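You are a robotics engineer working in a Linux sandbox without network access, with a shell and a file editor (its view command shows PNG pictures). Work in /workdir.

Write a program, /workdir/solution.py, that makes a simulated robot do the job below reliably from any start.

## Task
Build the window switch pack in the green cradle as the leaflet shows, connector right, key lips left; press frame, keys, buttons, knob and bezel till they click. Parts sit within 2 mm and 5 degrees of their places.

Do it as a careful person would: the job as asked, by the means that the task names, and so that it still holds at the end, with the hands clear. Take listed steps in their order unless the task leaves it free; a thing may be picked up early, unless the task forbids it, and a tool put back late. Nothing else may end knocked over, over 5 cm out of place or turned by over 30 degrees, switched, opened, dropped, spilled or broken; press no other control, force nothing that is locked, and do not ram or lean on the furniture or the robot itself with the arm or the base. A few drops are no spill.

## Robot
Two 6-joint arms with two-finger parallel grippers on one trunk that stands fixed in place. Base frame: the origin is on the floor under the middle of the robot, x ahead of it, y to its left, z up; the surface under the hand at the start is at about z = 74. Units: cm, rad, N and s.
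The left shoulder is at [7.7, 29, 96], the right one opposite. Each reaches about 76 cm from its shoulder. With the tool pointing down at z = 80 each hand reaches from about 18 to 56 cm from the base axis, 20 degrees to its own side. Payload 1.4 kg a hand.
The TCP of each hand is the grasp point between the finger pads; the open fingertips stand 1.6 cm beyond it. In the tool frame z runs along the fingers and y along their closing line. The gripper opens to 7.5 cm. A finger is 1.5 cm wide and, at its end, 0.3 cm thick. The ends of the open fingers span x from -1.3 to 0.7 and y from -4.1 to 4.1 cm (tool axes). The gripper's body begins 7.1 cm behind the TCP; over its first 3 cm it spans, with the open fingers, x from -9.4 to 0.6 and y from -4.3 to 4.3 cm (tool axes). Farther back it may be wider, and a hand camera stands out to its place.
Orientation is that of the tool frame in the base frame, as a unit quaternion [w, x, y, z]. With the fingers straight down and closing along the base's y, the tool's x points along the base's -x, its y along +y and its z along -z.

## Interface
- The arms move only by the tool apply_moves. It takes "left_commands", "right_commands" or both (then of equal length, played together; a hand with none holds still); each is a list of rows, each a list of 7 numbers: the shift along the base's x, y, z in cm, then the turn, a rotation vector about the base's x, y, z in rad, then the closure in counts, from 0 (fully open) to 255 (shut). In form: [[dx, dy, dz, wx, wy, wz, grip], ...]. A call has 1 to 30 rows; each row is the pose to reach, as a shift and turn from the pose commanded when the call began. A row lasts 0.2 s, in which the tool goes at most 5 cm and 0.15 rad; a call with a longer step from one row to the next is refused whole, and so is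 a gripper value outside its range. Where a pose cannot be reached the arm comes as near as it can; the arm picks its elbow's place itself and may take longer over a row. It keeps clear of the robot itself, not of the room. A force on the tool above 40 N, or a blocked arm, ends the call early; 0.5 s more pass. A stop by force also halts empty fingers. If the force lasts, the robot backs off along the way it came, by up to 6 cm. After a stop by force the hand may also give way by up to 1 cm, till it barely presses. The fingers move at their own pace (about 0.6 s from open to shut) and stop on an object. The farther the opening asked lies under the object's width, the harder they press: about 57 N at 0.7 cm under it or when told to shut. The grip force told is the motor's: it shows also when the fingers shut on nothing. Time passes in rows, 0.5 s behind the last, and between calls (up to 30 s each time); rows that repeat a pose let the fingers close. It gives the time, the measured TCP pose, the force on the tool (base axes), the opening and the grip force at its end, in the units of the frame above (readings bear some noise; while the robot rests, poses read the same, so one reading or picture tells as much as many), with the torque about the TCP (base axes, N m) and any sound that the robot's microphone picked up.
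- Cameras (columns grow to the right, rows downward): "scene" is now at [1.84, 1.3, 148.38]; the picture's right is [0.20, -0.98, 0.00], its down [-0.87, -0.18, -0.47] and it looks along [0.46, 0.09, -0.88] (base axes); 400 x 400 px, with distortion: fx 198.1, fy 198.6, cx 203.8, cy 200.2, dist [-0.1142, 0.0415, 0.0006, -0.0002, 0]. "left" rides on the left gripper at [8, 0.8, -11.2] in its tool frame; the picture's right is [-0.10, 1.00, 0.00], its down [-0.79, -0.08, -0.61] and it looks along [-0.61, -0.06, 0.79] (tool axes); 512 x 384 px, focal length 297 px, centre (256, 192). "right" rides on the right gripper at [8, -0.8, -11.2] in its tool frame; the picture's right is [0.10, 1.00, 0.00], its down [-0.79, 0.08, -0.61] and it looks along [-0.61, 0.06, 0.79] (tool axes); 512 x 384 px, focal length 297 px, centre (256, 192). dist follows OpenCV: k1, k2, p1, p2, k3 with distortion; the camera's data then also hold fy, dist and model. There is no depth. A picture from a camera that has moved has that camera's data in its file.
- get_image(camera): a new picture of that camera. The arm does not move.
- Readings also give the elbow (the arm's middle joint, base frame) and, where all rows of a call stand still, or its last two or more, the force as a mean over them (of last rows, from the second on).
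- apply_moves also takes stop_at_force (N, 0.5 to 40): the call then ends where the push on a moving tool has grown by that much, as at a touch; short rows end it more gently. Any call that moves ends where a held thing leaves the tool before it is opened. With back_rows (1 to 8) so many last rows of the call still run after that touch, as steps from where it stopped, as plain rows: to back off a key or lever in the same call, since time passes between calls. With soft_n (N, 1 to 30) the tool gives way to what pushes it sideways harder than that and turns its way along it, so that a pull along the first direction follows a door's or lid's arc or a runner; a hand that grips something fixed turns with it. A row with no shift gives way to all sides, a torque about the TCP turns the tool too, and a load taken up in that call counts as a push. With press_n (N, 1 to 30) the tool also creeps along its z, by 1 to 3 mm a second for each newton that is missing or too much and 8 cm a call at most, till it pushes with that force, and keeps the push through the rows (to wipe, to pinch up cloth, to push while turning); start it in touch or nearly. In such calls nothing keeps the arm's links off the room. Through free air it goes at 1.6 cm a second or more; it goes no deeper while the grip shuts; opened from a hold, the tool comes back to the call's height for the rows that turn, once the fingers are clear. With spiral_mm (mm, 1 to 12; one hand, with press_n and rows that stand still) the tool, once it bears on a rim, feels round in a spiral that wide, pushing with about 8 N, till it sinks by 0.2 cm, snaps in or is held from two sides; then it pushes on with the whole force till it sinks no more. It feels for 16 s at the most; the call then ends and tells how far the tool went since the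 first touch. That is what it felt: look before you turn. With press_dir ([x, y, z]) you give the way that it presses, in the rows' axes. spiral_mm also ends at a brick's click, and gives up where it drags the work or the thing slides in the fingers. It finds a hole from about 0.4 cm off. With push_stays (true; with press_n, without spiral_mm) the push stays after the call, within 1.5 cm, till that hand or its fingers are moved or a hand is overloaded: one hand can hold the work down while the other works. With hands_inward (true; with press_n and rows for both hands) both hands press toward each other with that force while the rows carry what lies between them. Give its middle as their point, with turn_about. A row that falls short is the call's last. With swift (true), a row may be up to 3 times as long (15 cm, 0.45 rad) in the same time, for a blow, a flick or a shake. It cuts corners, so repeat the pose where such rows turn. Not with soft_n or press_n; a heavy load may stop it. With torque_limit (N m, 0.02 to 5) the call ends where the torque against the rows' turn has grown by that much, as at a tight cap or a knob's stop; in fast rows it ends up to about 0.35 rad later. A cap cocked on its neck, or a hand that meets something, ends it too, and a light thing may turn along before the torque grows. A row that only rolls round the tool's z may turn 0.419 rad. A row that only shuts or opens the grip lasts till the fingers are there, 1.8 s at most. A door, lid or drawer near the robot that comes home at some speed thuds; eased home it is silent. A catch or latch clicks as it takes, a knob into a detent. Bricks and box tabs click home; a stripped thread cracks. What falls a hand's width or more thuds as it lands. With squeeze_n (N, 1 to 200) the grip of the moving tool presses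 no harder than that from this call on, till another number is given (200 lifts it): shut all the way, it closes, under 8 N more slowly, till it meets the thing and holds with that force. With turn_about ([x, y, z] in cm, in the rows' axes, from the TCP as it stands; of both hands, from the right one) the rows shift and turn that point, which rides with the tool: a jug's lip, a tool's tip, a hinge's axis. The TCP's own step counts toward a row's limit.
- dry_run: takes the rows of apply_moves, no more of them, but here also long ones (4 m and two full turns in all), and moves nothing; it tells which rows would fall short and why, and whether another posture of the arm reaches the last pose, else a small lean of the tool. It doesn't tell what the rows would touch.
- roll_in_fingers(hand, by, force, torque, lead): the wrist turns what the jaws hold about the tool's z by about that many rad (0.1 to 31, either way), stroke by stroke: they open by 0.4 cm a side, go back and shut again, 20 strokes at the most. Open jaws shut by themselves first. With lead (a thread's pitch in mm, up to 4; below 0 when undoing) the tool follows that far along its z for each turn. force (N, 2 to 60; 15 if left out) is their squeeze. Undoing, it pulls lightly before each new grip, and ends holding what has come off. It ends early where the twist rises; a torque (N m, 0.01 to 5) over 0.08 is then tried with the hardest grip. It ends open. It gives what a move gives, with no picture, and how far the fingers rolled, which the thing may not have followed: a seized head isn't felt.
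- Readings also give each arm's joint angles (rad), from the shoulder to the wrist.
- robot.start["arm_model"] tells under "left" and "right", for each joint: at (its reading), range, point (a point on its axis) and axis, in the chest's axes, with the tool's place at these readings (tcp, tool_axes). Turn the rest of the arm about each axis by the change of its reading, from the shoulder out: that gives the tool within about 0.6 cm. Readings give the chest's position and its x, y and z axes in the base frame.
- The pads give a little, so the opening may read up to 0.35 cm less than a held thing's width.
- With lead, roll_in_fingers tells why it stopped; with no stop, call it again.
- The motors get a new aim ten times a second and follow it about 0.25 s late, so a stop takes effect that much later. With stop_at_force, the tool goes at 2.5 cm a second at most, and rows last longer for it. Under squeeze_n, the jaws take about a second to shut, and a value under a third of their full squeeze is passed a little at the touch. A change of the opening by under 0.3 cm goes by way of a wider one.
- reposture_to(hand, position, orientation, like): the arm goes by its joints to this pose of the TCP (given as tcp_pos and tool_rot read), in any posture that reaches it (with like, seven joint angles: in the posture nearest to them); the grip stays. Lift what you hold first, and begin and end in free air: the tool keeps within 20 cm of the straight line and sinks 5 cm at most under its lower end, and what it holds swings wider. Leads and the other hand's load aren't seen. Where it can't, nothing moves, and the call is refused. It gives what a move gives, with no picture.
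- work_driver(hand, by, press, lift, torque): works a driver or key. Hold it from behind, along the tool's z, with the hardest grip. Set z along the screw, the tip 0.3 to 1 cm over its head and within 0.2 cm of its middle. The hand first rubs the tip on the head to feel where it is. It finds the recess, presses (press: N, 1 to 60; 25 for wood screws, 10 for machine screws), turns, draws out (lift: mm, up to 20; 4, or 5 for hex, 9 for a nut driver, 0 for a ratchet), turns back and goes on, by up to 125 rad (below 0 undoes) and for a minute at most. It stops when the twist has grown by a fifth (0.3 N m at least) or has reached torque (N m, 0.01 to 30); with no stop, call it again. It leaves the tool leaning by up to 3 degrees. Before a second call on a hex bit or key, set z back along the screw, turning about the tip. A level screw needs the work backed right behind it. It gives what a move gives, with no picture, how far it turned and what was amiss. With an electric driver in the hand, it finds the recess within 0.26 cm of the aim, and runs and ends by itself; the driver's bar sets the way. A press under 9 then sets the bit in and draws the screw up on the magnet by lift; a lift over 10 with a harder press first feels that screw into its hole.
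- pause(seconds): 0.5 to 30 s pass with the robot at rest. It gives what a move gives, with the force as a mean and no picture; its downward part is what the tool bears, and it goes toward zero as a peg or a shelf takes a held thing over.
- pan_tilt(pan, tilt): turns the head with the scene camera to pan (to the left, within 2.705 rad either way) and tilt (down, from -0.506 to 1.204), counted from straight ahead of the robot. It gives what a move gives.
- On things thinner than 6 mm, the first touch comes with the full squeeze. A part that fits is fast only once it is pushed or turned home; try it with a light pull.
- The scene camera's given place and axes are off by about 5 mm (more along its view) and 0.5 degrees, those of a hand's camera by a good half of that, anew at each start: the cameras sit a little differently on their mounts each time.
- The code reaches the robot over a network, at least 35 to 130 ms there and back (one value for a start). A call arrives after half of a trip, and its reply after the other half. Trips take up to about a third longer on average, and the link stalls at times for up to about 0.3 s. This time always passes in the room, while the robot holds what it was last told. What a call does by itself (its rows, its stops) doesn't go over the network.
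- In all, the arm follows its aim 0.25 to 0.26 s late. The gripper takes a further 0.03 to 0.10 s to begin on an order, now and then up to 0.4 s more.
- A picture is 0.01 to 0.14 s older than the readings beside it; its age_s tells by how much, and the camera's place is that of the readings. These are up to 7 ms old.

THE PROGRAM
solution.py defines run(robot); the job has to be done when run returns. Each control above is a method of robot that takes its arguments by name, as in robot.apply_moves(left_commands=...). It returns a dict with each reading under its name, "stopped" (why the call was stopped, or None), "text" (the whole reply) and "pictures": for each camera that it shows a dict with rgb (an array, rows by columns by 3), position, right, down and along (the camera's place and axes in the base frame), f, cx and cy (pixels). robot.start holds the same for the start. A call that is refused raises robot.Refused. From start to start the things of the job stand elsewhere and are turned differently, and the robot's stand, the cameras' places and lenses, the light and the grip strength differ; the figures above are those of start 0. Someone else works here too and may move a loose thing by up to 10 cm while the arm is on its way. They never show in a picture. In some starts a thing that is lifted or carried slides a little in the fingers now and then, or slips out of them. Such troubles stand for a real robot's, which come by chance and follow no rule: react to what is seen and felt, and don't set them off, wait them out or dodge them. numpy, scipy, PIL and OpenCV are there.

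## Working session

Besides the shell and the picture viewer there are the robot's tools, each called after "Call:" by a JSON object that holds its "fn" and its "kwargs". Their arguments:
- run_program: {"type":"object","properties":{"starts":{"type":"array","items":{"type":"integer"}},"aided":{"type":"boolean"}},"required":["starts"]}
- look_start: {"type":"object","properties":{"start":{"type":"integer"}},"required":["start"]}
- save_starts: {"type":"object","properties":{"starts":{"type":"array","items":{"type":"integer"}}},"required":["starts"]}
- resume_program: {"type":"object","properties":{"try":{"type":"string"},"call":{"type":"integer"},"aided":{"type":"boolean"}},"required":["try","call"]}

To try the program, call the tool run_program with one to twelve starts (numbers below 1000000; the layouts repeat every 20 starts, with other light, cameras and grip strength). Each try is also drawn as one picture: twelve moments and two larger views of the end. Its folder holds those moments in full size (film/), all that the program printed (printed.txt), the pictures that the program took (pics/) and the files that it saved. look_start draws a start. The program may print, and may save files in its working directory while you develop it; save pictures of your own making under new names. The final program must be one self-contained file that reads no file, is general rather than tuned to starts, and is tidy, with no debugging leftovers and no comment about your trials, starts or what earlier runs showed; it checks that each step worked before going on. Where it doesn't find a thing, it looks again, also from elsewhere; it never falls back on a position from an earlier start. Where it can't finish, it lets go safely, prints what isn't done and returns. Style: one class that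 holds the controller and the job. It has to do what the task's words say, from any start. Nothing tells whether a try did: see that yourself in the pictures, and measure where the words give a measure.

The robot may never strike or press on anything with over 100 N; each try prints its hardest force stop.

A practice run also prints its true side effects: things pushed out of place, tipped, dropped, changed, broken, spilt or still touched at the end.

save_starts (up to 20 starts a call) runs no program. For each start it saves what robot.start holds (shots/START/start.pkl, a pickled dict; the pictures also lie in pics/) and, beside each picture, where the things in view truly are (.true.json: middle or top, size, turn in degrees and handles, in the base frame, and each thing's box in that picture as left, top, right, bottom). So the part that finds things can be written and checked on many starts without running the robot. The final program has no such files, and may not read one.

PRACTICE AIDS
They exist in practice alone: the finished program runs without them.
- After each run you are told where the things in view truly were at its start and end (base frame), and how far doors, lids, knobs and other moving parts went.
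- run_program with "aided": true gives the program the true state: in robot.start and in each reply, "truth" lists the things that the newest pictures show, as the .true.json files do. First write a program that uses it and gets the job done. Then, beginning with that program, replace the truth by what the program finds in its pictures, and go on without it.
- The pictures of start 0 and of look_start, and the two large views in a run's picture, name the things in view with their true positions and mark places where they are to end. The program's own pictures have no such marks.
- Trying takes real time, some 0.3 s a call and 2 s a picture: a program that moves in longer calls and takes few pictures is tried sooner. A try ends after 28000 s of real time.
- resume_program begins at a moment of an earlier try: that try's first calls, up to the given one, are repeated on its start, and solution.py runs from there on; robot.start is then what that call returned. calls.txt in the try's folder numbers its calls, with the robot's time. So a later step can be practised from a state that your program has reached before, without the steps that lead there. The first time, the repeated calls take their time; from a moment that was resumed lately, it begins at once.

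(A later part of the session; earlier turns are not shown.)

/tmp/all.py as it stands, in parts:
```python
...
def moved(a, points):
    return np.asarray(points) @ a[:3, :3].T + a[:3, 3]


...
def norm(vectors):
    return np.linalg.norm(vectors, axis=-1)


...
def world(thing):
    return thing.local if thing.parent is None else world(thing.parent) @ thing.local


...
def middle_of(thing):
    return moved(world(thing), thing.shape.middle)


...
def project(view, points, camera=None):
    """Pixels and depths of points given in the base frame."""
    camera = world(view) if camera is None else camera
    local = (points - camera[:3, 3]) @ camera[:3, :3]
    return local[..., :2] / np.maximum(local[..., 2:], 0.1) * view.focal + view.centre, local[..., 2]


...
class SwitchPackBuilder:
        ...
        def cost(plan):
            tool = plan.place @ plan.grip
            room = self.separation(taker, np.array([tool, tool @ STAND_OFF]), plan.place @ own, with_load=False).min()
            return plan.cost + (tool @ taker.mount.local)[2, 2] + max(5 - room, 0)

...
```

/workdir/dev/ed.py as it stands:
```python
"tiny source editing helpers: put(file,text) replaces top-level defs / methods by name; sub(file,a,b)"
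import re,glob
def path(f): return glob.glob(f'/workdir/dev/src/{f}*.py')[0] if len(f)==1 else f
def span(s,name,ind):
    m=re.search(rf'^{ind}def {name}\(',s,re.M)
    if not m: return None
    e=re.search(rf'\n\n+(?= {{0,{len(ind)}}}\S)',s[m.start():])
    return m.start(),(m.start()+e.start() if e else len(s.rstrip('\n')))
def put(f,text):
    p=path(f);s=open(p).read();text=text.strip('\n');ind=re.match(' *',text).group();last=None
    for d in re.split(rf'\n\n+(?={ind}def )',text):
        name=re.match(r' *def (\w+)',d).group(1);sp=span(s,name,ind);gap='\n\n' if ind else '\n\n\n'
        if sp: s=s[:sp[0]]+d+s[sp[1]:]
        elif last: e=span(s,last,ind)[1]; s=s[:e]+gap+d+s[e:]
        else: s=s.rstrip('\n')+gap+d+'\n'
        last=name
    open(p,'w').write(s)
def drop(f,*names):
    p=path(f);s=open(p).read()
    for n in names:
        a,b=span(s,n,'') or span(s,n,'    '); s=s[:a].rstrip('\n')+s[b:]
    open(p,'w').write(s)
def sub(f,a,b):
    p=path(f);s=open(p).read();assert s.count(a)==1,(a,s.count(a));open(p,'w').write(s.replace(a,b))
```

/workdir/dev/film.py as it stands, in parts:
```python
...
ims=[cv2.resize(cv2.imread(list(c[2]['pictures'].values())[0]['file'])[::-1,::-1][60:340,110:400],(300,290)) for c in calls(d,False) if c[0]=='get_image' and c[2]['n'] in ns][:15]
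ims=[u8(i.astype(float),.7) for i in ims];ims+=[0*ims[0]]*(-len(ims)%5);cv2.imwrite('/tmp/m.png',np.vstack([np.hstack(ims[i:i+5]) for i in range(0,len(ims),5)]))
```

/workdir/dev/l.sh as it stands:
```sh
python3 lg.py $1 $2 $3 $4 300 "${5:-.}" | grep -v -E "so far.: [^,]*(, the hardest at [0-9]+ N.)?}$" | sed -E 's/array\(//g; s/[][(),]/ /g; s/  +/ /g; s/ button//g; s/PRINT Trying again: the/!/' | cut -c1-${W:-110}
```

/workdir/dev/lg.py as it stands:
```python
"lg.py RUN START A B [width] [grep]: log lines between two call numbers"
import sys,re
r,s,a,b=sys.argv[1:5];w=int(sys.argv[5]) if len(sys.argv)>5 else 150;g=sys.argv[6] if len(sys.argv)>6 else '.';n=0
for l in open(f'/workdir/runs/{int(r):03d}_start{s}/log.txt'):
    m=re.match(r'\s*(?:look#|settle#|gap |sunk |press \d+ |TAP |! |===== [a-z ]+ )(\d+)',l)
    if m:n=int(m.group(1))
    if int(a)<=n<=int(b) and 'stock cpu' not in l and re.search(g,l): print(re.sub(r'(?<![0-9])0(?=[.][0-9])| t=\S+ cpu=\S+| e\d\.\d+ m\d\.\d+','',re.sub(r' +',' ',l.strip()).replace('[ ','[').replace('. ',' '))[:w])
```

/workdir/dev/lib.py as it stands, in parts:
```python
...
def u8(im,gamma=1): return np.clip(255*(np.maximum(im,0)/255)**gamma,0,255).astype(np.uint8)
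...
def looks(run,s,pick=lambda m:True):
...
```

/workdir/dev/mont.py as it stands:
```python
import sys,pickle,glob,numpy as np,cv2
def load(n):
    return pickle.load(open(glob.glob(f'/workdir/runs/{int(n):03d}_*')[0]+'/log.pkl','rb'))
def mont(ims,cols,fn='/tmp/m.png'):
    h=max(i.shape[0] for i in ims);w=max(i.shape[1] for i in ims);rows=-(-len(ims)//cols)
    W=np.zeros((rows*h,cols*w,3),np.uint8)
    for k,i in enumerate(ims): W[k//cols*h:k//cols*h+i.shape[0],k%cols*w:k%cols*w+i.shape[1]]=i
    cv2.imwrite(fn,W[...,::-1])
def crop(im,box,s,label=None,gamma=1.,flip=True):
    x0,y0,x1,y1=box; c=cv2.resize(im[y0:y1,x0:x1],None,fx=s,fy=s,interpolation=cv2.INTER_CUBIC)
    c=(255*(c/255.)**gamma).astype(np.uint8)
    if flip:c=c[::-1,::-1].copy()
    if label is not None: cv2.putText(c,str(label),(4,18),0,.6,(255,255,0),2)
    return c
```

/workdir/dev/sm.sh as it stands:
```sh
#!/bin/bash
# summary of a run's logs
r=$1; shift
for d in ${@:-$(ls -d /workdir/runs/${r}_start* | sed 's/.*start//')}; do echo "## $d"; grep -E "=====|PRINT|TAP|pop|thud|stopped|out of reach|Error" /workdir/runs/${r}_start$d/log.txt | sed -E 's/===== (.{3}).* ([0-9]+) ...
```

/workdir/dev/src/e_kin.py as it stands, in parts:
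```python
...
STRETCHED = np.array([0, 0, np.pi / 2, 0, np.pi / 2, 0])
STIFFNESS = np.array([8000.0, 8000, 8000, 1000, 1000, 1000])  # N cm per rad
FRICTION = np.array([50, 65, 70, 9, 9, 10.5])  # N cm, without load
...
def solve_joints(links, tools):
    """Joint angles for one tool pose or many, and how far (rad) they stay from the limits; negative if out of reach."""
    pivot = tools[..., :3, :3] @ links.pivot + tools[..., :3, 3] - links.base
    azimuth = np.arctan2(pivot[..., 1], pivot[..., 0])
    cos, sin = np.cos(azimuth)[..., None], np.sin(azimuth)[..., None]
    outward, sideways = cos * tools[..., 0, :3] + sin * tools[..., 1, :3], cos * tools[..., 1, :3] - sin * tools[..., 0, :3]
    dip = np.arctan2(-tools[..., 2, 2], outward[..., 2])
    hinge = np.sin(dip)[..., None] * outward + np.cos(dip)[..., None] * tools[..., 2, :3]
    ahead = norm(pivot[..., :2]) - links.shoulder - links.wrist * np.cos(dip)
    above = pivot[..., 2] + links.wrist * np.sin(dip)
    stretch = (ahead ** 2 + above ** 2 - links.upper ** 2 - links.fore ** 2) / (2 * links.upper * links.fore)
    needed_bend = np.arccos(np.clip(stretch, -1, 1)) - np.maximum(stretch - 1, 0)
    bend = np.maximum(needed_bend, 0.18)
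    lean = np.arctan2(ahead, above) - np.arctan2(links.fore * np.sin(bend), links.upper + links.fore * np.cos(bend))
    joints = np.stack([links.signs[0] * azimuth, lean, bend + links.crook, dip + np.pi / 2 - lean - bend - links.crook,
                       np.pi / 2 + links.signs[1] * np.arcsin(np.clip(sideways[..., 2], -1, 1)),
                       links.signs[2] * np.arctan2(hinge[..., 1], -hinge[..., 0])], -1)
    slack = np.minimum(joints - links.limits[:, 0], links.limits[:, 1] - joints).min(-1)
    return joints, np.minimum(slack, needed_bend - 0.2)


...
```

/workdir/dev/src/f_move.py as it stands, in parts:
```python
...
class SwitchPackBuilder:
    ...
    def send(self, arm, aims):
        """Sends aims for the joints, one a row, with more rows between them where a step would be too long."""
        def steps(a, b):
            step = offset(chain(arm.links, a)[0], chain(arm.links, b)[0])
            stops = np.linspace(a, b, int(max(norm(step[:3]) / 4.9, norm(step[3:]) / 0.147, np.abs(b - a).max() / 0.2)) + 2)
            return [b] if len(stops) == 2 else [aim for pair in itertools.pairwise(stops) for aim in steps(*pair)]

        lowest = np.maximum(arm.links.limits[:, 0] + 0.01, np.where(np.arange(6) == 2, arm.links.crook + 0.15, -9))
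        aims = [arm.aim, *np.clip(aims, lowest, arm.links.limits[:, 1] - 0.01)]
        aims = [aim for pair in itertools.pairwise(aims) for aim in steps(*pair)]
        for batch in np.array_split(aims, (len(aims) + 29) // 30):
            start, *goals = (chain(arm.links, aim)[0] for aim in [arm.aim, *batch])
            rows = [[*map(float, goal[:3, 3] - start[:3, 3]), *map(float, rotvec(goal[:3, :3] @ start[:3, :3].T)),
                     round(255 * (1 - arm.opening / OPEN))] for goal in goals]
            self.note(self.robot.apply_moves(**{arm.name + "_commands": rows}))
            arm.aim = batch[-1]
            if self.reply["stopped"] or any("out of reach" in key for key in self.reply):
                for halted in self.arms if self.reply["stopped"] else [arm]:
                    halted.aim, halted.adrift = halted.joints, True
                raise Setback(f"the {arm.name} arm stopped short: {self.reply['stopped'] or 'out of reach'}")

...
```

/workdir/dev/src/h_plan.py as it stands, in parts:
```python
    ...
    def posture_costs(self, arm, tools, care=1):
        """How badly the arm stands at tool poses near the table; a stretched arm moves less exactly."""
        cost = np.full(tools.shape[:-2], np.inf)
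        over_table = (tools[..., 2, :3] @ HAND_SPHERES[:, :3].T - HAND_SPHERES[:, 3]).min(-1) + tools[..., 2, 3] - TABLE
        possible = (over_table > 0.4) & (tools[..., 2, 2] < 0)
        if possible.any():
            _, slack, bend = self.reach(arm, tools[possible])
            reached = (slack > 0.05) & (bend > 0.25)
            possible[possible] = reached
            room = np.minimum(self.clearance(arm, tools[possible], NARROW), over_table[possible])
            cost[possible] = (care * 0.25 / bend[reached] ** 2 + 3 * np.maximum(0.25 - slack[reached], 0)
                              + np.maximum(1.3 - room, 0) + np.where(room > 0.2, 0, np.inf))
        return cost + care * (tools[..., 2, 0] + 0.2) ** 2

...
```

```bash
cd /workdir/dev && cat > t.py <<'E'
from ed import *
sub('e','np.maximum(needed_bend, 0.18)','np.maximum(needed_bend, LEAST_BEND)')
sub('e','needed_bend - 0.2)','needed_bend - LEAST_BEND - 0.06)')
sub('e','''STIFFNESS =''','''LEAST_BEND = 0.28  # of the elbow; a straighter arm does not follow its aims
STIFFNESS =''')
sub('f','arm.links.crook + 0.15','arm.links.crook + LEAST_BEND - 0.02')
sub('h','''(bend > 0.25)
''','''(bend > LEAST_BEND + 0.01)
''')
sub('h','''            cost[possible] = (care * 0.25 / bend[reached] ** 2 + 3 * np.maximum(0.25 - slack[reached], 0)
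                              + np.maximum(1.3 - room, 0) + np.where(room > 0.2, 0, np.inf))''','''            strain = care * 0.25 / bend ** 2 + 30 * np.maximum(0.42 - bend, 0) + 3 * np.maximum(0.25 - slack, 0)
            cost[possible] = strain[reached] + np.maximum(1.3 - room, 0) + np.where(room > 0.2, 0, np.inf)''')
E
python3 t.py; python3 chk.py; bash sm.sh 027 47; W=120 sh l.sh 27 56 520 562 'press|sunk|pop|snap|TAP|seat' | tail -16
```

```text
unused: ['os'] ['__init__', 'build']
## 47
hou24 boa134 pad210 fra264 pus312 pus360 pus420 pus488 sil555 sil601 bla629 bla684 red757 kno824 gre879 blu925 bez973 ! The switch pack is built. 
sunk 534 -0 -1 4.1 -.3 .1 -.3 
! 535 apply_moves {'heard': 'snap'}
press 1 536 .8 .4 -.6 
! 537 apply_moves {'heard': 'pop'}
seat 0 -.1 .1 .4 -.3 -.4 .79 46.9 9.4 77.5 -45.0 0 76.6 78.5 
TAP 540 46.65 8.99 78.33 10
press 10 546 -2 -1.8 1.7 
seat .7 .1 0 -1 .7 -.8 .91 46.9 9.4 77.5 -45.0 0 76.6 78.5 
TAP 549 46.75 8.99 78.32 20
press 20 555 -2.2 -1.1 1.6 
seat .8 .3 0 -.9 .9 -.7 .95 46.9 9.4 77.5 -45.0 0 76.6 78.5 
TAP 558 48.36 10.71 78.37 12
! 562 apply_moves {'heard': 'snap'}
```

```bash
cd /workdir/dev && cat > t2.py <<'E'
from lib import *
ims=[]
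def add(v,c,size,label):
    px,d=project(v,c);w=int(size*297/d)
    im=cv2.getRectSubPix(u8(v.image,.8),(w,w),tuple(px));im=cv2.resize(im,(250,250),interpolation=cv2.INTER_CUBIC)[::-1,::-1].copy();cv2.putText(im,label,(2,12),0,.45,(255,255,0));ims.append(im)
def near(m,kind,f,dist): return [t for t in m['things'] if t['kind']==kind and f(t) and t['share']>.7 and norm(m['cams'][0][:3,3]-t['pose'][:3,3])<dist]
for run,s in((26,9),(26,11),(26,12),(26,8)):
    f=lambda t:abs(t['pose'][2,2])<.3
    for m,V,T,S in looks(run,s,lambda m:near(m,'pusher',f,21)):
        add(V[0],moved(near(m,'pusher',f,21)[0]['pose'],(0,0,1)),3.2,f"{s}/{m['n']}");break
for run,s in((27,43),(27,44),(27,45),(27,46)):
    f=lambda t:t['held']
    L=list(looks(run,s,lambda m:len(m['cams'])==2 and any(t['kind']=='bezel' and t['held'] for t in m['things'])))
    m,V,T,S=L[0];t=[t for t in T if t.kind=='bezel'][0];v=max(V,key=lambda v:norm(world(v)[:3,3]-world(t)[:3,3]))
    add(v,middle_of(t),17,f"{s}/{m['n']}")
while len(ims)%4: ims.append(0*ims[0])
cv2.imwrite('/tmp/m.png',np.vstack([np.hstack(ims[i:i+4]) for i in range(0,len(ims),4)])[...,::-1])
E
python3 t2.py
```

```text
(no output)
```

View /tmp/m.png

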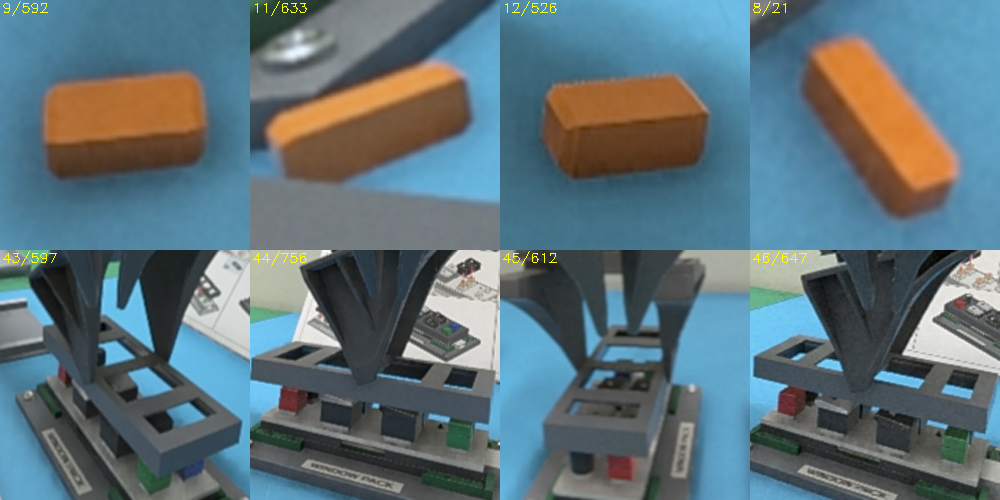

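```bash
cd /workdir/dev && cat > s2.sh <<'E'
bash sm.sh $@ | sed -E 's/ (hou|boa|pad|fra|pus|sil|bla|red|kno|gre|blu|bez)[0-9]+( (hou|boa|pad|fra|pus|sil|bla|red|kno|gre|blu|bez)[0-9]+)* ((hou|boa|pad|fra|pus|sil|bla|red|kno|gre|blu|bez)[0-9]+)/ \4/g; s/! The switch pack is built./OK/' | paste - - | cut -c1-700
E
cat src/*.py tap.py e13.py > ../solution.py
```

```text
(no output)
```

Call:
{"fn": "run_program", "kwargs": {"starts": [42,48,49,50,51,52,53,60,61,62,70,71], "aided": true}}

```text
start 42: the program ran to its end; ended at 1133 s after 615 calls; force stops 0; side effects: none; picture: runs/028_start42/film.png
truly, at the start (base frame, cm): dark grey housing middle [47.3, 36.5, 74.9], turned -57.0 degrees; green circuit board middle [38.3, 32.9, 75.4], turned -46.0 degrees; silicone key pad middle [31.5, 27.4, 75.5], turned -44.0 degrees; orange pusher middle [62.0, 24.9, 75.0], turned -109.0 degrees; orange pusher middle [50.0, -9.8, 75.0], turned -106.0 degrees; orange pusher middle [37.7, 18.3, 75.0], turned -86.0 degrees; orange pusher middle [47.8, 2.6, 75.0], turned -30.0 degrees; white guide frame middle [23.8, 19.1, 75.3], turned -35.0 degrees; silver window key middle [53.8, 1.5, 74.9], turned 57.0 degrees; silver window key middle [67.1, 8.3, 74.9], turned -42.0 degrees; black window key middle [58.4, 3.3, 74.9], turned -49.0 degrees; black window key middle [64.3, -1.3, 74.9], turned -29.0 degrees; red push button middle [58.9, 21.7, 74.7], turned -109.0 degrees; blue push button middle [35.3, 16.3, 74.7], turned 158.0 degrees; green push button middle [43.6, 19.9, 74.7], turned 177.0 degrees; black mirror knob middle [38.1, 6.9, 75.0], turned 44.0 degrees
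truly, at the end (base frame, cm): white guide frame middle [53.3, 18.7, 76.7], turned -45.0 degrees; silver window key middle [52.6, 21.2, 77.5], turned -45.0 degrees; silver window key middle [50.9, 19.5, 77.5], turned -45.0 degrees; black window key middle [55.6, 18.2, 77.5], turned -44.0 degrees; black window key middle [53.9, 16.5, 77.5], turned -44.0 degrees; red push button middle [48.4, 22.0, 77.5], turned 134.0 degrees; blue push button middle [58.3, 15.5, 77.5], turned 46.0 degrees; green push button middle [56.6, 13.8, 77.5], turned 135.0 degrees; black mirror knob middle [50.1, 23.7, 77.7], turned 23.0 degrees; grey trim bezel middle [53.3, 18.7, 76.8], turned 135.0 degrees; grey tray middle [17.2, 49.0, 75.1], turned -45.0 degrees; door middle [22.8, -72.3, 99.9], turned to 0.0 degrees (shut 0.0, open 100.0)
truly, parts that move: door turns from 0 (shut) to 100 (open) degrees: 0 at the start, 0 to 0 on the way, 0 at the end
17 10 0

start 48: the program ran to its end; ended at 1570 s after 875 calls; force stops 0; side effects: none; picture: runs/028_start48/film.png
truly, at the start (base frame, cm): dark grey housing middle [50.2, 23.8, 74.9], turned 115.0 degrees; green circuit board middle [35.5, 23.9, 75.4], turned -54.0 degrees; silicone key pad middle [29.6, 17.3, 75.5], turned -45.0 degrees; orange pusher middle [48.7, 0.1, 74.4], turned 120.0 degrees; orange pusher middle [24.2, 2.2, 75.0], turned 69.0 degrees; orange pusher middle [36.6, -1.6, 75.0], turned 136.0 degrees; orange pusher middle [51.3, -5.4, 75.0], turned 57.0 degrees; white guide frame middle [23.8, 11.4, 75.7], turned -41.0 degrees; silver window key middle [58.6, -2.1, 74.9], turned -125.0 degrees; silver window key middle [63.5, -0.1, 74.9], turned 113.0 degrees; black window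 key middle [39.5, -4.8, 74.9], turned -52.0 degrees; black window key middle [48.3, -14.6, 74.9], turned -47.0 degrees; red push button middle [28.6, -2.0, 74.7], turned 13.0 degrees; green push button middle [57.9, -12.9, 74.7], turned 30.0 degrees; black mirror knob middle [43.4, 14.8, 75.0], turned 39.0 degrees; grey trim bezel middle [68.0, 6.9, 74.7], turned 143.0 degrees
truly, at the end (base frame, cm): dark grey housing middle [50.3, 7.6, 75.7], turned -45.0 degrees; white guide frame middle [49.9, 8.1, 76.7], turned -45.0 degrees; silver window key middle [47.4, 8.8, 77.5], turned -44.0 degrees; silver window key middle [49.1, 10.5, 77.5], turned -45.0 degrees; black window key middle [52.1, 7.5, 77.5], turned -45.0 degrees; black window key middle [50.4, 5.8, 77.5], turned -45.0 degrees; red push button middle [44.9, 11.3, 77.5], turned -44.0 degrees; blue push button middle [54.8, 4.8, 77.5], turned -135.0 degrees; green push button middle [53.1, 3.1, 77.5], turned -44.0 degrees; black mirror knob middle [46.6, 13.0, 77.7], turned -10.0 degrees; grey trim bezel middle [49.9, 8.1, 76.8], turned -45.0 degrees; grey tray middle [13.7, 38.4, 75.1], turned -45.0 degrees; door middle [19.2, -82.9, 99.9], turned to 0.0 degrees (shut 0.0, open 100.0)
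truly, parts that move: door turns from 0 (shut) to 100 (open) degrees: 0 at the start, 0 to 0 on the way, 0 at the end
17 10 0

start 49: the program ran to its end; ended at 1353 s after 725 calls; force stops 0; side effects: none; picture: runs/028_start49/film.png
truly, at the start (base frame, cm): dark grey housing middle [46.9, 24.7, 74.9], turned 127.0 degrees; green circuit board middle [36.7, 23.7, 75.4], turned -43.0 degrees; silicone key pad middle [29.0, 17.9, 75.5], turned -46.0 degrees; orange pusher middle [30.3, 0.1, 75.0], turned -179.0 degrees; orange pusher middle [34.3, 0.9, 75.0], turned -74.0 degrees; orange pusher middle [44.3, -19.6, 75.0], turned 77.0 degrees; orange pusher middle [54.9, 13.9, 75.0], turned 54.0 degrees; white guide frame middle [21.9, 10.0, 75.7], turned -43.0 degrees; silver window key middle [58.7, -0.8, 74.9], turned -44.0 degrees; silver window key middle [56.6, -12.6, 74.9], turned -66.0 degrees; black window key middle [56.9, -5.2, 74.9], turned -80.0 degrees; black window key middle [56.8, -18.7, 74.9], turned 19.0 degrees; red push button middle [50.4, -14.1, 74.7], turned -161.0 degrees; blue push button middle [44.7, 5.0, 74.7], turned 136.0 degrees; green push button middle [61.2, 15.9, 74.7], turned -57.0 degrees; grey trim bezel middle [64.5, 3.6, 74.7], turned -56.0 degrees
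truly, at the end (base frame, cm): white guide frame middle [49.8, 8.1, 76.7], turned -45.0 degrees; silver window key middle [49.1, 10.6, 77.5], turned -46.0 degrees; silver window key middle [47.4, 8.9, 77.5], turned -45.0 degrees; black window key middle [50.3, 5.9, 77.5], turned -45.0 degrees; black window key middle [52.0, 7.6, 77.5], turned -45.0 degrees; red push button middle [44.9, 11.4, 77.5], turned 135.0 degrees; blue push button middle [54.8, 4.9, 77.5], turned 45.0 degrees; green push button middle [53.1, 3.2, 77.5], turned -135.0 degrees; black mirror knob middle [46.6, 13.1, 77.7], turned 68.0 degrees; grey trim bezel middle [49.8, 8.1, 76.8], turned 135.0 degrees; grey tray middle [13.7, 38.4, 75.1], turned -45.0 degrees; door middle [19.2, -82.9, 99.9], turned to 0.0 degrees (shut 0.0, open 100.0)
truly, parts that move: door turns from 0 (shut) to 100 (open) degrees: 0 at the start, 0 to 0 on the way, 0 at the end
17 10 0

start 50: the program ran to its end; ended at 1153 s after 645 calls; force stops 0; side effects: none; picture: runs/028_start50/film.png
truly, at the start (base frame, cm): dark grey housing middle [56.0, -13.1, 74.9], turned -89.0 degrees; green circuit board middle [46.9, -14.5, 75.4], turned -98.0 degrees; silicone key pad middle [37.3, -12.5, 75.5], turned -89.0 degrees; orange pusher middle [36.5, -45.3, 75.0], turned -75.0 degrees; orange pusher middle [29.3, -63.0, 75.0], turned 19.0 degrees; orange pusher middle [31.2, -34.7, 75.0], turned 123.0 degrees; white guide frame middle [30.5, -13.3, 75.7], turned -88.0 degrees; silver window key middle [45.1, -45.7, 74.9], turned -95.0 degrees; silver window key middle [48.2, -53.7, 74.9], turned -91.0 degrees; black window key middle [44.2, -53.6, 74.9], turned -77.0 degrees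; black window key middle [28.1, -45.2, 74.9], turned -109.0 degrees; red push button middle [30.1, -27.1, 74.7], turned -120.0 degrees; blue push button middle [54.8, -24.9, 74.7], turned 134.0 degrees; green push button middle [40.1, -33.5, 74.7], turned -158.0 degrees; black mirror knob middle [40.7, -45.7, 75.0], turned -11.0 degrees; grey trim bezel middle [56.8, -45.5, 74.7], turned -90.0 degrees
truly, at the end (base frame, cm): dark grey housing middle [46.0, -35.2, 75.7], turned -90.0 degrees; white guide frame middle [46.0, -34.5, 76.7], turned -90.0 degrees; silver window key middle [47.2, -32.2, 77.5], turned -91.0 degrees; silver window key middle [44.8, -32.2, 77.5], turned -90.0 degrees; black window key middle [44.8, -36.4, 77.5], turned -90.0 degrees; black window key middle [47.2, -36.4, 77.5], turned -90.0 degrees; red push button middle [44.8, -28.7, 77.5], turned 89.0 degrees; blue push button middle [47.2, -40.3, 77.5], turned 0.0 degrees; green push button middle [44.8, -40.3, 77.5], turned 90.0 degrees; black mirror knob middle [47.2, -28.7, 77.7], turned -115.0 degrees; grey trim bezel middle [46.0, -34.5, 76.8], turned 90.0 degrees; orange grease pot middle [34.8, 63.3, 75.7], turned -90.0 degrees; red dusting brush middle [26.8, 66.2, 74.9], turned -180.0 degrees
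17 10 0

start 51: the program ran to its end; ended at 1299 s after 688 calls; force stops 0; side effects: none; picture: runs/028_start51/film.png
truly, at the start (base frame, cm): dark grey housing middle [44.0, 29.3, 74.9], turned -42.0 degrees; green circuit board middle [34.8, 22.4, 75.4], turned -43.0 degrees; silicone key pad middle [30.2, 17.5, 75.5], turned -49.0 degrees; orange pusher middle [56.0, -7.3, 75.0], turned 100.0 degrees; orange pusher middle [40.2, 9.7, 75.0], turned 68.0 degrees; orange pusher middle [42.3, -14.9, 75.0], turned 105.0 degrees; orange pusher middle [45.3, 20.6, 75.0], turned -93.0 degrees; white guide frame middle [23.1, 9.2, 75.7], turned -22.0 degrees; silver window key middle [60.8, 0.0, 74.9], turned -76.0 degrees; black window key middle [51.0, -5.6, 74.9], turned 51.0 degrees; black window key middle [47.3, -14.0, 74.9], turned -62.0 degrees; red push button middle [52.6, 15.6, 74.7], turned -26.0 degrees; green push button middle [45.0, -8.0, 74.7], turned 20.0 degrees; black mirror knob middle [48.9, 18.2, 75.0], turned 176.0 degrees; grey trim bezel middle [64.9, 9.0, 74.7], turned -47.0 degrees; grey tray middle [13.7, 38.4, 75.1], turned -45.0 degrees
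truly, at the end (base frame, cm): white guide frame middle [49.8, 8.1, 76.7], turned -45.0 degrees; silver window key middle [49.0, 10.6, 77.5], turned -45.0 degrees; silver window key middle [47.4, 8.9, 77.5], turned -45.0 degrees; black window key middle [50.3, 5.9, 77.5], turned -45.0 degrees; black window key middle [52.0, 7.6, 77.5], turned -45.0 degrees; red push button middle [44.8, 11.4, 77.5], turned -135.0 degrees; blue push button middle [54.8, 4.9, 77.5], turned 135.0 degrees; green push button middle [53.1, 3.2, 77.5], turned -44.0 degrees; black mirror knob middle [46.5, 13.1, 77.7], turned 143.0 degrees; grey trim bezel middle [49.8, 8.1, 76.8], turned 135.0 degrees; grey tray middle [13.7, 38.4, 75.1], turned -45.0 degrees; door middle [19.2, -82.9, 99.9], turned to 0.0 degrees (shut 0.0, open 100.0)
truly, parts that move: door turns from 0 (shut) to 100 (open) degrees: 0 at the start, 0 to 0 on the way, 0 at the end
17 10 0

start 52: the program ran to its end; ended at 1360 s after 782 calls; force stops 0; side effects: none; picture: runs/028_start52/film.png
truly, at the start (base frame, cm): dark grey housing middle [44.5, 27.2, 74.9], turned -36.0 degrees; green circuit board middle [35.0, 23.9, 75.4], turned -51.0 degrees; silicone key pad middle [30.5, 14.1, 75.3], turned -43.0 degrees; orange pusher middle [46.3, -13.4, 75.0], turned 119.0 degrees; orange pusher middle [58.6, -13.9, 75.0], turned 15.0 degrees; orange pusher middle [32.9, -3.1, 75.0], turned -72.0 degrees; orange pusher middle [40.4, -3.8, 75.0], turned 142.0 degrees; white guide frame middle [21.9, 11.1, 75.7], turned -55.0 degrees; silver window key middle [55.3, -1.7, 74.9], turned -66.0 degrees; silver window key middle [66.5, -13.1, 74.9], turned -55.0 degrees; black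 window key middle [60.4, 1.2, 74.9], turned -170.0 degrees; black window key middle [56.3, -21.3, 74.9], turned 45.0 degrees; red push button middle [41.7, 15.3, 74.7], turned 87.0 degrees; blue push button middle [44.1, 17.9, 74.7], turned -50.0 degrees; green push button middle [54.0, -13.1, 74.7], turned 83.0 degrees; black mirror knob middle [47.6, -7.6, 75.0], turned -108.0 degrees
truly, at the end (base frame, cm): white guide frame middle [49.9, 8.1, 76.7], turned -45.0 degrees; silver window key middle [49.1, 10.5, 77.5], turned -45.0 degrees; silver window key middle [47.4, 8.8, 77.5], turned -46.0 degrees; black window key middle [50.4, 5.9, 77.5], turned -45.0 degrees; black window key middle [52.1, 7.6, 77.5], turned -45.0 degrees; blue push button middle [54.8, 4.8, 77.5], turned -134.0 degrees; green push button middle [53.1, 3.1, 77.5], turned 135.0 degrees; black mirror knob middle [46.6, 13.0, 77.7], turned -136.0 degrees; grey trim bezel middle [49.9, 8.1, 76.8], turned 135.0 degrees; grey tray middle [13.7, 38.4, 75.1], turned -45.0 degrees; door middle [19.2, -82.9, 99.9], turned to 0.0 degrees (shut 0.0, open 100.0)
truly, parts that move: door turns from 0 (shut) to 100 (open) degrees: 0 at the start, 0 to 0 on the way, 0 at the end
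17 10 0

start 53: the program ran to its end; ended at 1341 s after 736 calls; force stops 0; side effects: none; picture: runs/028_start53/film.png
truly, at the start (base frame, cm): dark grey housing middle [44.4, 26.0, 74.9], turned -47.0 degrees; green circuit board middle [36.7, 23.4, 75.4], turned -49.0 degrees; silicone key pad middle [31.9, 18.0, 75.5], turned -47.0 degrees; orange pusher middle [25.5, 25.4, 75.0], turned 127.0 degrees; orange pusher middle [61.7, 11.3, 75.0], turned 80.0 degrees; orange pusher middle [37.4, 0.6, 75.0], turned -66.0 degrees; orange pusher middle [49.7, 28.2, 75.0], turned 74.0 degrees; white guide frame middle [23.5, 11.2, 75.7], turned -45.0 degrees; silver window key middle [62.6, 1.1, 74.9], turned -59.0 degrees; silver window key middle [55.6, -12.6, 74.9], turned -45.0 degrees; black window key middle [67.3, -1.3, 74.9], turned -20.0 degrees; black window key middle [56.2, -6.2, 74.9], turned -45.0 degrees; red push button middle [41.3, 13.2, 74.7], turned 73.0 degrees; blue push button middle [64.6, 6.5, 74.7], turned -149.0 degrees; black mirror knob middle [40.1, -3.8, 75.0], turned -24.0 degrees; grey trim bezel middle [71.2, -13.7, 74.7], turned 11.0 degrees
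truly, at the end (base frame, cm): white guide frame middle [49.9, 8.1, 76.7], turned -45.0 degrees; silver window key middle [47.4, 8.8, 77.5], turned -46.0 degrees; silver window key middle [49.1, 10.5, 77.5], turned -45.0 degrees; black window key middle [50.4, 5.9, 77.5], turned -45.0 degrees; black window key middle [52.1, 7.6, 77.5], turned -45.0 degrees; red push button middle [44.9, 11.4, 77.5], turned -45.0 degrees; blue push button middle [54.8, 4.8, 77.5], turned 135.0 degrees; green push button middle [53.1, 3.1, 77.5], turned -46.0 degrees; black mirror knob middle [46.6, 13.1, 77.7], turned -78.0 degrees; grey trim bezel middle [49.9, 8.1, 76.8], turned -45.0 degrees; grey tray middle [13.7, 38.4, 75.1], turned -45.0 degrees; door middle [19.2, -82.9, 99.9], turned to 0.0 degrees (shut 0.0, open 100.0)
truly, parts that move: door turns from 0 (shut) to 100 (open) degrees: 0 at the start, 0 to 0 on the way, 0 at the end
17 10 0

start 60: the program ran to its end; ended at 1357 s after 769 calls; force stops 0; side effects: none; picture: runs/028_start60/film.png
truly, at the start (base frame, cm): dark grey housing middle [48.8, 21.3, 74.9], turned -50.0 degrees; green circuit board middle [36.4, 23.7, 75.4], turned -47.0 degrees; silicone key pad middle [30.8, 15.3, 75.5], turned -49.0 degrees; orange pusher middle [54.9, -10.3, 75.0], turned 49.0 degrees; orange pusher middle [61.3, -17.2, 75.0], turned -13.0 degrees; orange pusher middle [50.1, -7.4, 75.0], turned 111.0 degrees; orange pusher middle [37.4, -8.1, 75.0], turned -38.0 degrees; white guide frame middle [24.7, 11.5, 75.7], turned -48.0 degrees; silver window key middle [59.9, 8.5, 74.9], turned -61.0 degrees; silver window key middle [64.5, -4.9, 74.9], turned -56.0 degrees; black window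 key middle [59.0, -0.6, 74.9], turned -62.0 degrees; black window key middle [58.5, -6.1, 74.9], turned -75.0 degrees; red push button middle [39.2, -1.1, 74.7], turned 80.0 degrees; blue push button middle [32.5, 0.3, 74.7], turned -71.0 degrees; green push button middle [30.1, 2.6, 74.7], turned -155.0 degrees; black mirror knob middle [47.8, -13.2, 75.0], turned 45.0 degrees
truly, at the end (base frame, cm): white guide frame middle [49.9, 8.1, 76.7], turned -45.0 degrees; silver window key middle [49.1, 10.5, 77.5], turned -46.0 degrees; silver window key middle [47.4, 8.8, 77.5], turned -45.0 degrees; black window key middle [52.1, 7.5, 77.5], turned -45.0 degrees; black window key middle [50.4, 5.8, 77.5], turned -45.0 degrees; red push button middle [44.9, 11.3, 77.5], turned -44.0 degrees; blue push button middle [54.8, 4.8, 77.5], turned -135.0 degrees; green push button middle [53.1, 3.1, 77.5], turned 135.0 degrees; black mirror knob middle [46.6, 13.0, 77.7], turned -4.0 degrees; grey trim bezel middle [49.9, 8.1, 76.8], turned 135.0 degrees; grey tray middle [13.7, 38.4, 75.1], turned -45.0 degrees; door middle [19.2, -82.9, 99.9], turned to 0.0 degrees (shut 0.0, open 100.0)
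truly, parts that move: door turns from 0 (shut) to 100 (open) degrees: 0 at the start, 0 to 0 on the way, 0 at the end
17 10 0

start 61: the program ran to its end; ended at 2142 s after 1528 calls; force stops 0; side effects: none; picture: runs/028_start61/film.png
truly, at the start (base frame, cm): dark grey housing middle [55.8, 13.3, 74.9], turned -94.0 degrees; green circuit board middle [46.0, 11.3, 75.4], turned -90.0 degrees; silicone key pad middle [36.6, 11.3, 75.5], turned -99.0 degrees; orange pusher middle [42.8, 20.5, 75.0], turned 120.0 degrees; orange pusher middle [33.4, -21.7, 75.0], turned 154.0 degrees; orange pusher middle [35.6, -26.1, 75.0], turned 153.0 degrees; orange pusher middle [52.7, -29.1, 75.0], turned -58.0 degrees; white guide frame middle [28.1, 12.0, 75.7], turned -84.0 degrees; silver window key middle [48.3, -22.1, 74.9], turned -78.0 degrees; silver window key middle [48.8, -30.5, 74.9], turned -74.0 degrees; black window key middle [38.3, -22.3, 74.9], turned -122.0 degrees; black window key middle [37.3, -34.7, 74.9], turned -114.0 degrees; red push button middle [33.6, 1.1, 74.7], turned -158.0 degrees; blue push button middle [32.3, -30.2, 74.7], turned -154.0 degrees; green push button middle [40.5, 0.7, 74.7], turned -128.0 degrees; black mirror knob middle [27.1, -0.2, 75.0], turned 138.0 degrees
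truly, at the end (base frame, cm): dark grey housing middle [46.0, -10.2, 75.7], turned -90.0 degrees; green circuit board middle [46.0, -9.5, 75.5], turned -90.0 degrees; silicone key pad middle [46.0, -9.5, 75.8], turned -90.0 degrees; orange pusher middle [44.9, -11.5, 77.0], turned 0.0 degrees; white guide frame middle [46.0, -9.5, 76.7], turned -90.0 degrees; silver window key middle [47.2, -7.2, 77.5], turned -89.0 degrees; silver window key middle [44.8, -7.2, 77.5], turned -90.0 degrees; black window key middle [38.9, -22.2, 74.8], turned 180.0 degrees; black window key middle [47.2, -11.4, 77.5], turned -90.0 degrees; blue push button middle [32.3, -30.2, 74.7], turned -154.0 degrees; grey trim bezel middle [55.9, -13.7, 74.7], turned -98.0 degrees; grey tray middle [41.8, 37.5, 75.1], turned -90.0 degrees
11 4 0

start 62: the program ran to its end; ended at 1162 s after 609 calls; force stops 0; side effects: none; picture: runs/028_start62/film.png
truly, at the start (base frame, cm): dark grey housing middle [47.3, 36.5, 74.9], turned -57.0 degrees; green circuit board middle [38.3, 32.9, 75.4], turned -46.0 degrees; silicone key pad middle [31.5, 27.4, 75.5], turned -44.0 degrees; orange pusher middle [62.0, 24.9, 75.0], turned -109.0 degrees; orange pusher middle [50.0, -9.8, 75.0], turned -106.0 degrees; orange pusher middle [37.7, 18.3, 75.0], turned -86.0 degrees; orange pusher middle [47.8, 2.6, 75.0], turned -30.0 degrees; white guide frame middle [23.8, 19.1, 75.3], turned -35.0 degrees; silver window key middle [53.8, 1.5, 74.9], turned 57.0 degrees; silver window key middle [67.1, 8.3, 74.9], turned -42.0 degrees; black window key middle [58.4, 3.3, 74.9], turned -49.0 degrees; red push button middle [58.9, 21.7, 74.7], turned -109.0 degrees; blue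 push button middle [35.3, 16.3, 74.7], turned 158.0 degrees; green push button middle [43.6, 19.9, 74.7], turned 177.0 degrees; black mirror knob middle [38.1, 6.9, 75.0], turned 44.0 degrees; grey trim bezel middle [70.3, 16.2, 74.7], turned -51.0 degrees
truly, at the end (base frame, cm): dark grey housing middle [53.8, 18.2, 75.7], turned -45.0 degrees; white guide frame middle [53.4, 18.7, 76.7], turned -45.0 degrees; silver window key middle [52.6, 21.2, 77.5], turned -44.0 degrees; silver window key middle [50.9, 19.5, 77.5], turned -44.0 degrees; black window key middle [55.6, 18.2, 77.5], turned -47.0 degrees; black window key middle [53.9, 16.5, 77.5], turned -45.0 degrees; red push button middle [48.4, 22.0, 77.5], turned 135.0 degrees; blue push button middle [58.3, 15.5, 77.5], turned 46.0 degrees; green push button middle [56.6, 13.8, 77.5], turned 135.0 degrees; black mirror knob middle [50.1, 23.7, 77.7], turned -8.0 degrees; grey trim bezel middle [53.3, 18.7, 76.8], turned 135.0 degrees; grey tray middle [17.2, 49.0, 75.1], turned -45.0 degrees; door middle [22.8, -72.3, 99.9], turned to 0.0 degrees (shut 0.0, open 100.0)
truly, parts that move: door turns from 0 (shut) to 100 (open) degrees: 0 at the start, 0 to 0 on the way, 0 at the end
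17 11 1

start 70: the program ran to its end; ended at 1186 s after 752 calls; force stops 0; side effects: none; picture: runs/028_start70/film.png
truly, at the start (base frame, cm): dark grey housing middle [56.0, -13.1, 74.9], turned -89.0 degrees; green circuit board middle [46.9, -14.5, 75.4], turned -98.0 degrees; silicone key pad middle [37.3, -12.5, 75.5], turned -89.0 degrees; orange pusher middle [36.5, -45.3, 75.0], turned -75.0 degrees; orange pusher middle [31.2, -34.7, 75.0], turned 123.0 degrees; white guide frame middle [30.5, -13.3, 75.7], turned -88.0 degrees; silver window key middle [45.1, -45.7, 74.9], turned -95.0 degrees; silver window key middle [48.2, -53.7, 74.9], turned -91.0 degrees; black window key middle [44.2, -53.6, 74.9], turned -77.0 degrees; black window key middle [28.1, -45.2, 74.9], turned -109.0 degrees; red push button middle [30.1, -27.1, 74.7], turned -120.0 degrees; blue push button middle [54.8, -24.9, 74.7], turned 134.0 degrees; green push button middle [40.1, -33.5, 74.7], turned -158.0 degrees; black mirror knob middle [40.7, -45.7, 75.0], turned -11.0 degrees; grey trim bezel middle [56.8, -45.5, 74.7], turned -90.0 degrees; grey tray middle [41.8, 12.5, 75.1], turned -90.0 degrees
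truly, at the end (base frame, cm): dark grey housing middle [46.0, -35.2, 75.7], turned -90.0 degrees; white guide frame middle [46.0, -34.5, 76.7], turned -90.0 degrees; silver window key middle [47.2, -32.2, 77.5], turned -91.0 degrees; silver window key middle [44.8, -32.2, 77.5], turned -91.0 degrees; black window key middle [44.8, -36.4, 77.5], turned -90.0 degrees; black window key middle [47.2, -36.4, 77.5], turned -90.0 degrees; red push button middle [44.8, -28.7, 77.5], turned 90.0 degrees; blue push button middle [47.2, -40.3, 77.5], turned 0.0 degrees; green push button middle [44.8, -40.3, 77.5], turned 90.0 degrees; black mirror knob middle [47.2, -28.7, 77.7], turned -82.0 degrees; grey trim bezel middle [46.0, -34.5, 76.8], turned 91.0 degrees; orange grease pot middle [34.8, 63.3, 75.7], turned -90.0 degrees; red dusting brush middle [26.8, 66.2, 74.9], turned -180.0 degrees; white cleaner bottle middle [34.8, 70.7, 79.4], turned -90.0 degrees
17 10 0

start 71: the program ran to its end; ended at 1621 s after 908 calls; force stops 0; side effects: none; picture: runs/028_start71/film.png
truly, at the start (base frame, cm): dark grey housing middle [44.0, 29.3, 74.9], turned -42.0 degrees; green circuit board middle [34.8, 22.4, 75.4], turned -43.0 degrees; silicone key pad middle [30.2, 17.5, 75.5], turned -49.0 degrees; orange pusher middle [56.0, -7.3, 75.0], turned 100.0 degrees; orange pusher middle [40.2, 9.7, 75.0], turned 68.0 degrees; orange pusher middle [42.3, -14.9, 75.0], turned 105.0 degrees; orange pusher middle [45.3, 20.6, 75.0], turned -93.0 degrees; white guide frame middle [23.1, 9.2, 75.7], turned -22.0 degrees; silver window key middle [60.8, 0.0, 74.9], turned -76.0 degrees; silver window key middle [69.6, -3.6, 74.9], turned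 -15.0 degrees; black window key middle [51.0, -5.6, 74.9], turned 51.0 degrees; black window key middle [47.3, -14.0, 74.9], turned -62.0 degrees; red push button middle [52.6, 15.6, 74.7], turned -26.0 degrees; blue push button middle [72.1, 0.9, 74.7], turned -148.0 degrees; green push button middle [45.0, -8.0, 74.7], turned 20.0 degrees; black mirror knob middle [48.9, 18.2, 75.0], turned 176.0 degrees
truly, at the end (base frame, cm): dark grey housing middle [50.4, 7.6, 75.7], turned -45.0 degrees; white guide frame middle [49.9, 8.1, 76.7], turned -45.0 degrees; silver window key middle [49.1, 10.5, 77.5], turned -45.0 degrees; silver window key middle [47.4, 8.8, 77.5], turned -44.0 degrees; black window key middle [50.4, 5.9, 77.5], turned -46.0 degrees; black window key middle [52.1, 7.6, 77.5], turned -45.0 degrees; red push button middle [44.9, 11.3, 77.5], turned -133.0 degrees; blue push button middle [54.8, 4.9, 77.5], turned -135.0 degrees; green push button middle [53.1, 3.2, 77.5], turned -45.0 degrees; black mirror knob middle [46.6, 13.0, 77.7], turned 119.0 degrees; grey trim bezel middle [49.9, 8.1, 76.8], turned 135.0 degrees; grey tray middle [13.7, 38.4, 75.1], turned -45.0 degrees; door middle [19.2, -82.9, 99.9], turned to 0.0 degrees (shut 0.0, open 100.0)
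truly, parts that move: door turns from 0 (shut) to 100 (open) degrees: 0 at the start, 0 to 0 on the way, 0 at the end
17 10 0
```

```bash
cd /workdir/dev; sh s2.sh 028 | cut -c1-420
```

```text
## 42	hou25 bez570 OK 
## 48	hou24 pus237 TAP267 sil385  ! 394 apply_moves {'stopped': 'stopped in row 22 (right hand): the he ! right arm stopped short: stopped in row 22 (right hand): the held th  ! 432 apply_moves {'stopped': 'stopped in row 10 (left hand): the hel ! left arm stopped short: stopped in row 10 (left hand): the held thin ! silver key has slid in the fingers. bez827 OK 
## 49	hou24 blu616 ! blue button has slid in the fingers. bez663 OK 
## 50	hou26 bez584 ! bezel has slid in the fingers. OK 
## 51	hou24 sil361 TAP361 blu567 TAP567 TAP577 bez645 OK 
## 52	hou24 red493  ! 503 apply_moves {'stopped': 'stopped in row 11 (left hand): the hel ! left arm stopped short: stopped in row 11 (left hand): the held thin gre617  ! 629 apply_moves {'stopped': 'stopped in row 9 (right hand): the hel ! right arm stopped short: stopped in row 9 (right hand): the held thi bez715 OK 
## 53	hou24 bla459 TAP459 bez683 OK 
## 60	hou24 bez686 TAP686 OK 
## 61	hou24 bla523  ! 533 apply_moves {'stopped': 'stopped in row 10 (right hand): the he ! right arm stopped short: stopped in row 10 (right hand): the held th 2x ! black key has slid in the fingers. 5x ! black key does not go in. ! Giving up: the black key could not be built in. Not done: black key, 
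## 62	hou25 bla371  ! 398 apply_moves {'heard': 'pop'} TAP401 TAP411 TAP420 bez545 OK 
## 70	hou23 TAP85 TAP95 bez704 OK 
## 71	hou24 pus233 ! pusher does not go in. sil412 TAP412 bla494  ! 513 apply_moves {'left hand out of reach, approached as far as the  ! left arm stopped short: out of reach. blu640 TAP640 TAP651 ! blue button does not go in. bez844 OK 
```

```bash
cd /workdir/dev && W=130 sh l.sh 28 61 533 640 'faces|new bla|PRINT|gap|held' | head -24; sh l.sh 28 61 640 1600 faces; python3 show.py 28 61 $(sh l.sh 28 61 534 1600 'look#|faces' | grep -B1 faces | grep -o 'look#[0-9]*' | sed 's/look#//; s/$/:bla:2/' | head -6 | tr '\n' ' ') 2>&1 | tail -3; cat show.py | head -20
```

```text
! 533 apply_moves {'stopped': 'stopped in row 10 right hand : the held thing left the tool; the commanded pose is now the measured
! right arm stopped short: stopped in row 10 right hand : the held thing left the tool; the commanded pose is now the measured one
+ new black key@ 10.1 -4.6 1.8 136/180 s.77x27
+ new black key@ 10.2 -4.6 -0 -44/0 s.72x47
gap 550 1.8 1.88 -.4 0 .1 0 .3 0 
look#551 r .1 -.4 -.1 0 0 -0 bla.53 *bla.31 held -1.1 .2 -.4 .1 .1 .4 
look#558 l .2 -.1 -.2 -.1 -.2 0 r -.1 0 -.4 .1 .1 .1 *cra.96 *fra.82 *bla.69 held 2.6 .6 7.7 -1.1 5 .4 
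! black key has slid in the fingers.
look#562 r .1 -.2 -.5 0 0 0 *bla.64 held .1 .5 6.3 -.5 8.4 .2 
gap 573 1.76 1.88 0 -0 -.8 0 .2 -0 
look#574 r -0 -.5 -.2 0 .2 -.1 bla.50 *bla.48 held -1.4 .2 -.5 -.3 -.3 .1 
look#579 l .3 -.3 -.5 -0 0 -0 r -.2 -.2 -.3 0 .1 0 *cra.96 *fra.84 *bla.61 held .7 .5 .7 -.5 -5.8 -.5 
look#586 l .3 -.7 -.6 -.1 -0 0 r .3 .4 -.1 -0 .1 0 *cra.94 *fra.85 *bla.64 held 2.2 .3 1.6 .2 -1.4 -0 
look#593 l .4 -.6 -.6 -0 -.1 0 r .5 .3 0 0 .1 .1 *cra.97 *fra.83 *bla.64 held .5 .2 .3 .1 -1.4 -.5 
look#600 l .3 -.8 -.7 -0 -.1 0 r .1 .3 -0 0 .1 0 *cra.96 *fra.82 *bla.57 held .2 0 .1 -0 -.6 -.1 
look#607 l .4 -.7 -.5 -0 -0 0 r .2 0 0 0 .2 0 *cra.95 *fra.83 *bla.59 held .3 0 .2 -.1 -.6 -.1 
look#614 l .3 -.8 -.5 -0 -0 .1 r .1 -0 .1 0 .1 0 *cra.96 *fra.80 *bla.55 held .4 0 .2 -0 -.4 0 
look#620 l -.2 -.9 -.4 -0 -0 0 r .3 -.2 -.1 .1 .1 0 *cra.96 *fra.81 pus.56 *bla.68 held -1.5 0 -1.2 .2 -1.6 -.3 
look#628 l -.3 -1.1 -.2 -0 -0 .1 r .3 .3 -0 .1 0 0 *cra.97 *fra.80 *bla.79 held -1.3 .1 -.9 .6 -2.3 -0 
! black key has slid in the fingers.
look#632 r -.2 -.3 -.3 -0 .1 -0 *bla.69 held -1.5 -0 -1.1 .4 -2.4 .4 
    w=min(len(ims),1560//S);ims+=[0*ims[0]]*(-len(ims)%w);cv2.imwrite('/tmp/m.png',np.vstack([np.hstack(ims[i:i+w]) for i in range(0,len(ims),w)]))
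                                    ~~~^^^
IndexError: list index out of range
"show.py run start call[:kind[:zoom]] ... : crops of the pictures of those looks, around the named (or held) thing; suffix + overlays edges"
from lib import *
C=calls(rundir(sys.argv[1],sys.argv[2]),False);ims=[];S=int(os.environ.get('S',380))
for a in sys.argv[3:]:
    ov=a.endswith('+');a=a.rstrip('+').split(':');i=[i for i,c in enumerate(C) if c[0]=='mark' and c[1]['tag']=='look' and c[1]['n']>=int(a[0])][0];m=C[i][1]
    th=[t for t in m['things'] if (t['kind'].startswith(a[1]) if len(a)>1 and a[1] else t['held'] and not t['built'])];th=min(th,key=lambda t:norm(t['pose'][:3,3]-m['bench'][:3,3])-99*t['held']) if th else None
    for c,cam in zip(C[i-len(m['cams']):i],m['cams']):
        p=list(c[2]['pictures'].values())[0];im=cv2.imread(p['file']);v=Record(focal=p['f'],centre=np.array([255.5,191.5]))
        if th:
            sh=SHAPES[th['kind']];px,d=project(v,moved(th['pose'],(sh.low+sh.high)/2),cam);r=(float(a[2]) if len(a)>2 else norm(sh.high-sh.low)*.5+.8)*297/d
        else: px,r=np.array([256,192.]),256
        if th and (d<0 or not(0<px[0]<512 and 0<px[1]<384)): continue
        k=S/2/r;M=np.array([[-k,0,S/2+k*px[0]],[0,-k,S/2+k*px[1]]]);o=u8(cv2.warpAffine(im,M,(S,S),flags=cv2.INTER_CUBIC).astype(float),float(os.environ.get('G',.75)))
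        if ov:
            v.local=cam;v.parent=None;v.usable=np.ones((384,512),np.float32);sc=[node(t['pose'],shape=SHAPES[t['kind']]) for t in m['things']]
            for t in sc:
                q=probes(v,t,sc)
                for x,dd in zip(q.pixel,q.along) if q else []: cv2.line(o,*[tuple(((M@np.r_[x+s*dd*.22,1])*16).astype(int)) for s in(1,-1)],(0,0,255),1,cv2.LINE_AA,4)
        cv2.putText(o,str(m['n']),(3,15),0,.5,(0,255,255));ims.append(o)
w=min(len(ims),1560//S);ims+=[0*ims[0]]*(-len(ims)%w);cv2.imwrite('/tmp/m.png',np.vstack([np.hstack(ims[i:i+w]) for i in range(0,len(ims),w)]))
```

```bash
cd /workdir/dev && W=130 sh l.sh 28 61 534 550 'look|new|plan|view|seat'; S=250 python3 show.py 28 61 537:bla:2.5 540:bla:2.5 543:bla:2.5 546:bla:2.5 551::2.5 558::2.5
```

```text
look#539 r -.5 -.5 .6 .2 -.3 0 sil.44
+ new black key@ 10.1 -4.6 1.8 136/180 s.77x27
plan black key@ 10.1 -4.6 1.8 136/180 s.77x27 'right' 5 7.3 True 
look#541 r .2 -.2 .1 -.2 -.1 -0 *bla.44
view 8 -3. right
look#544 r -.5 -.3 .9 .3 -.3 .1 sil.59
+ new black key@ 10.2 -4.6 -0 -44/0 s.72x47
plan black key@ 10.2 -4.6 -0 -44/0 s.72x47 'right' 25 .8 False 
look#546 r -0 -.4 0 .1 -0 -.1 *bla.33
```

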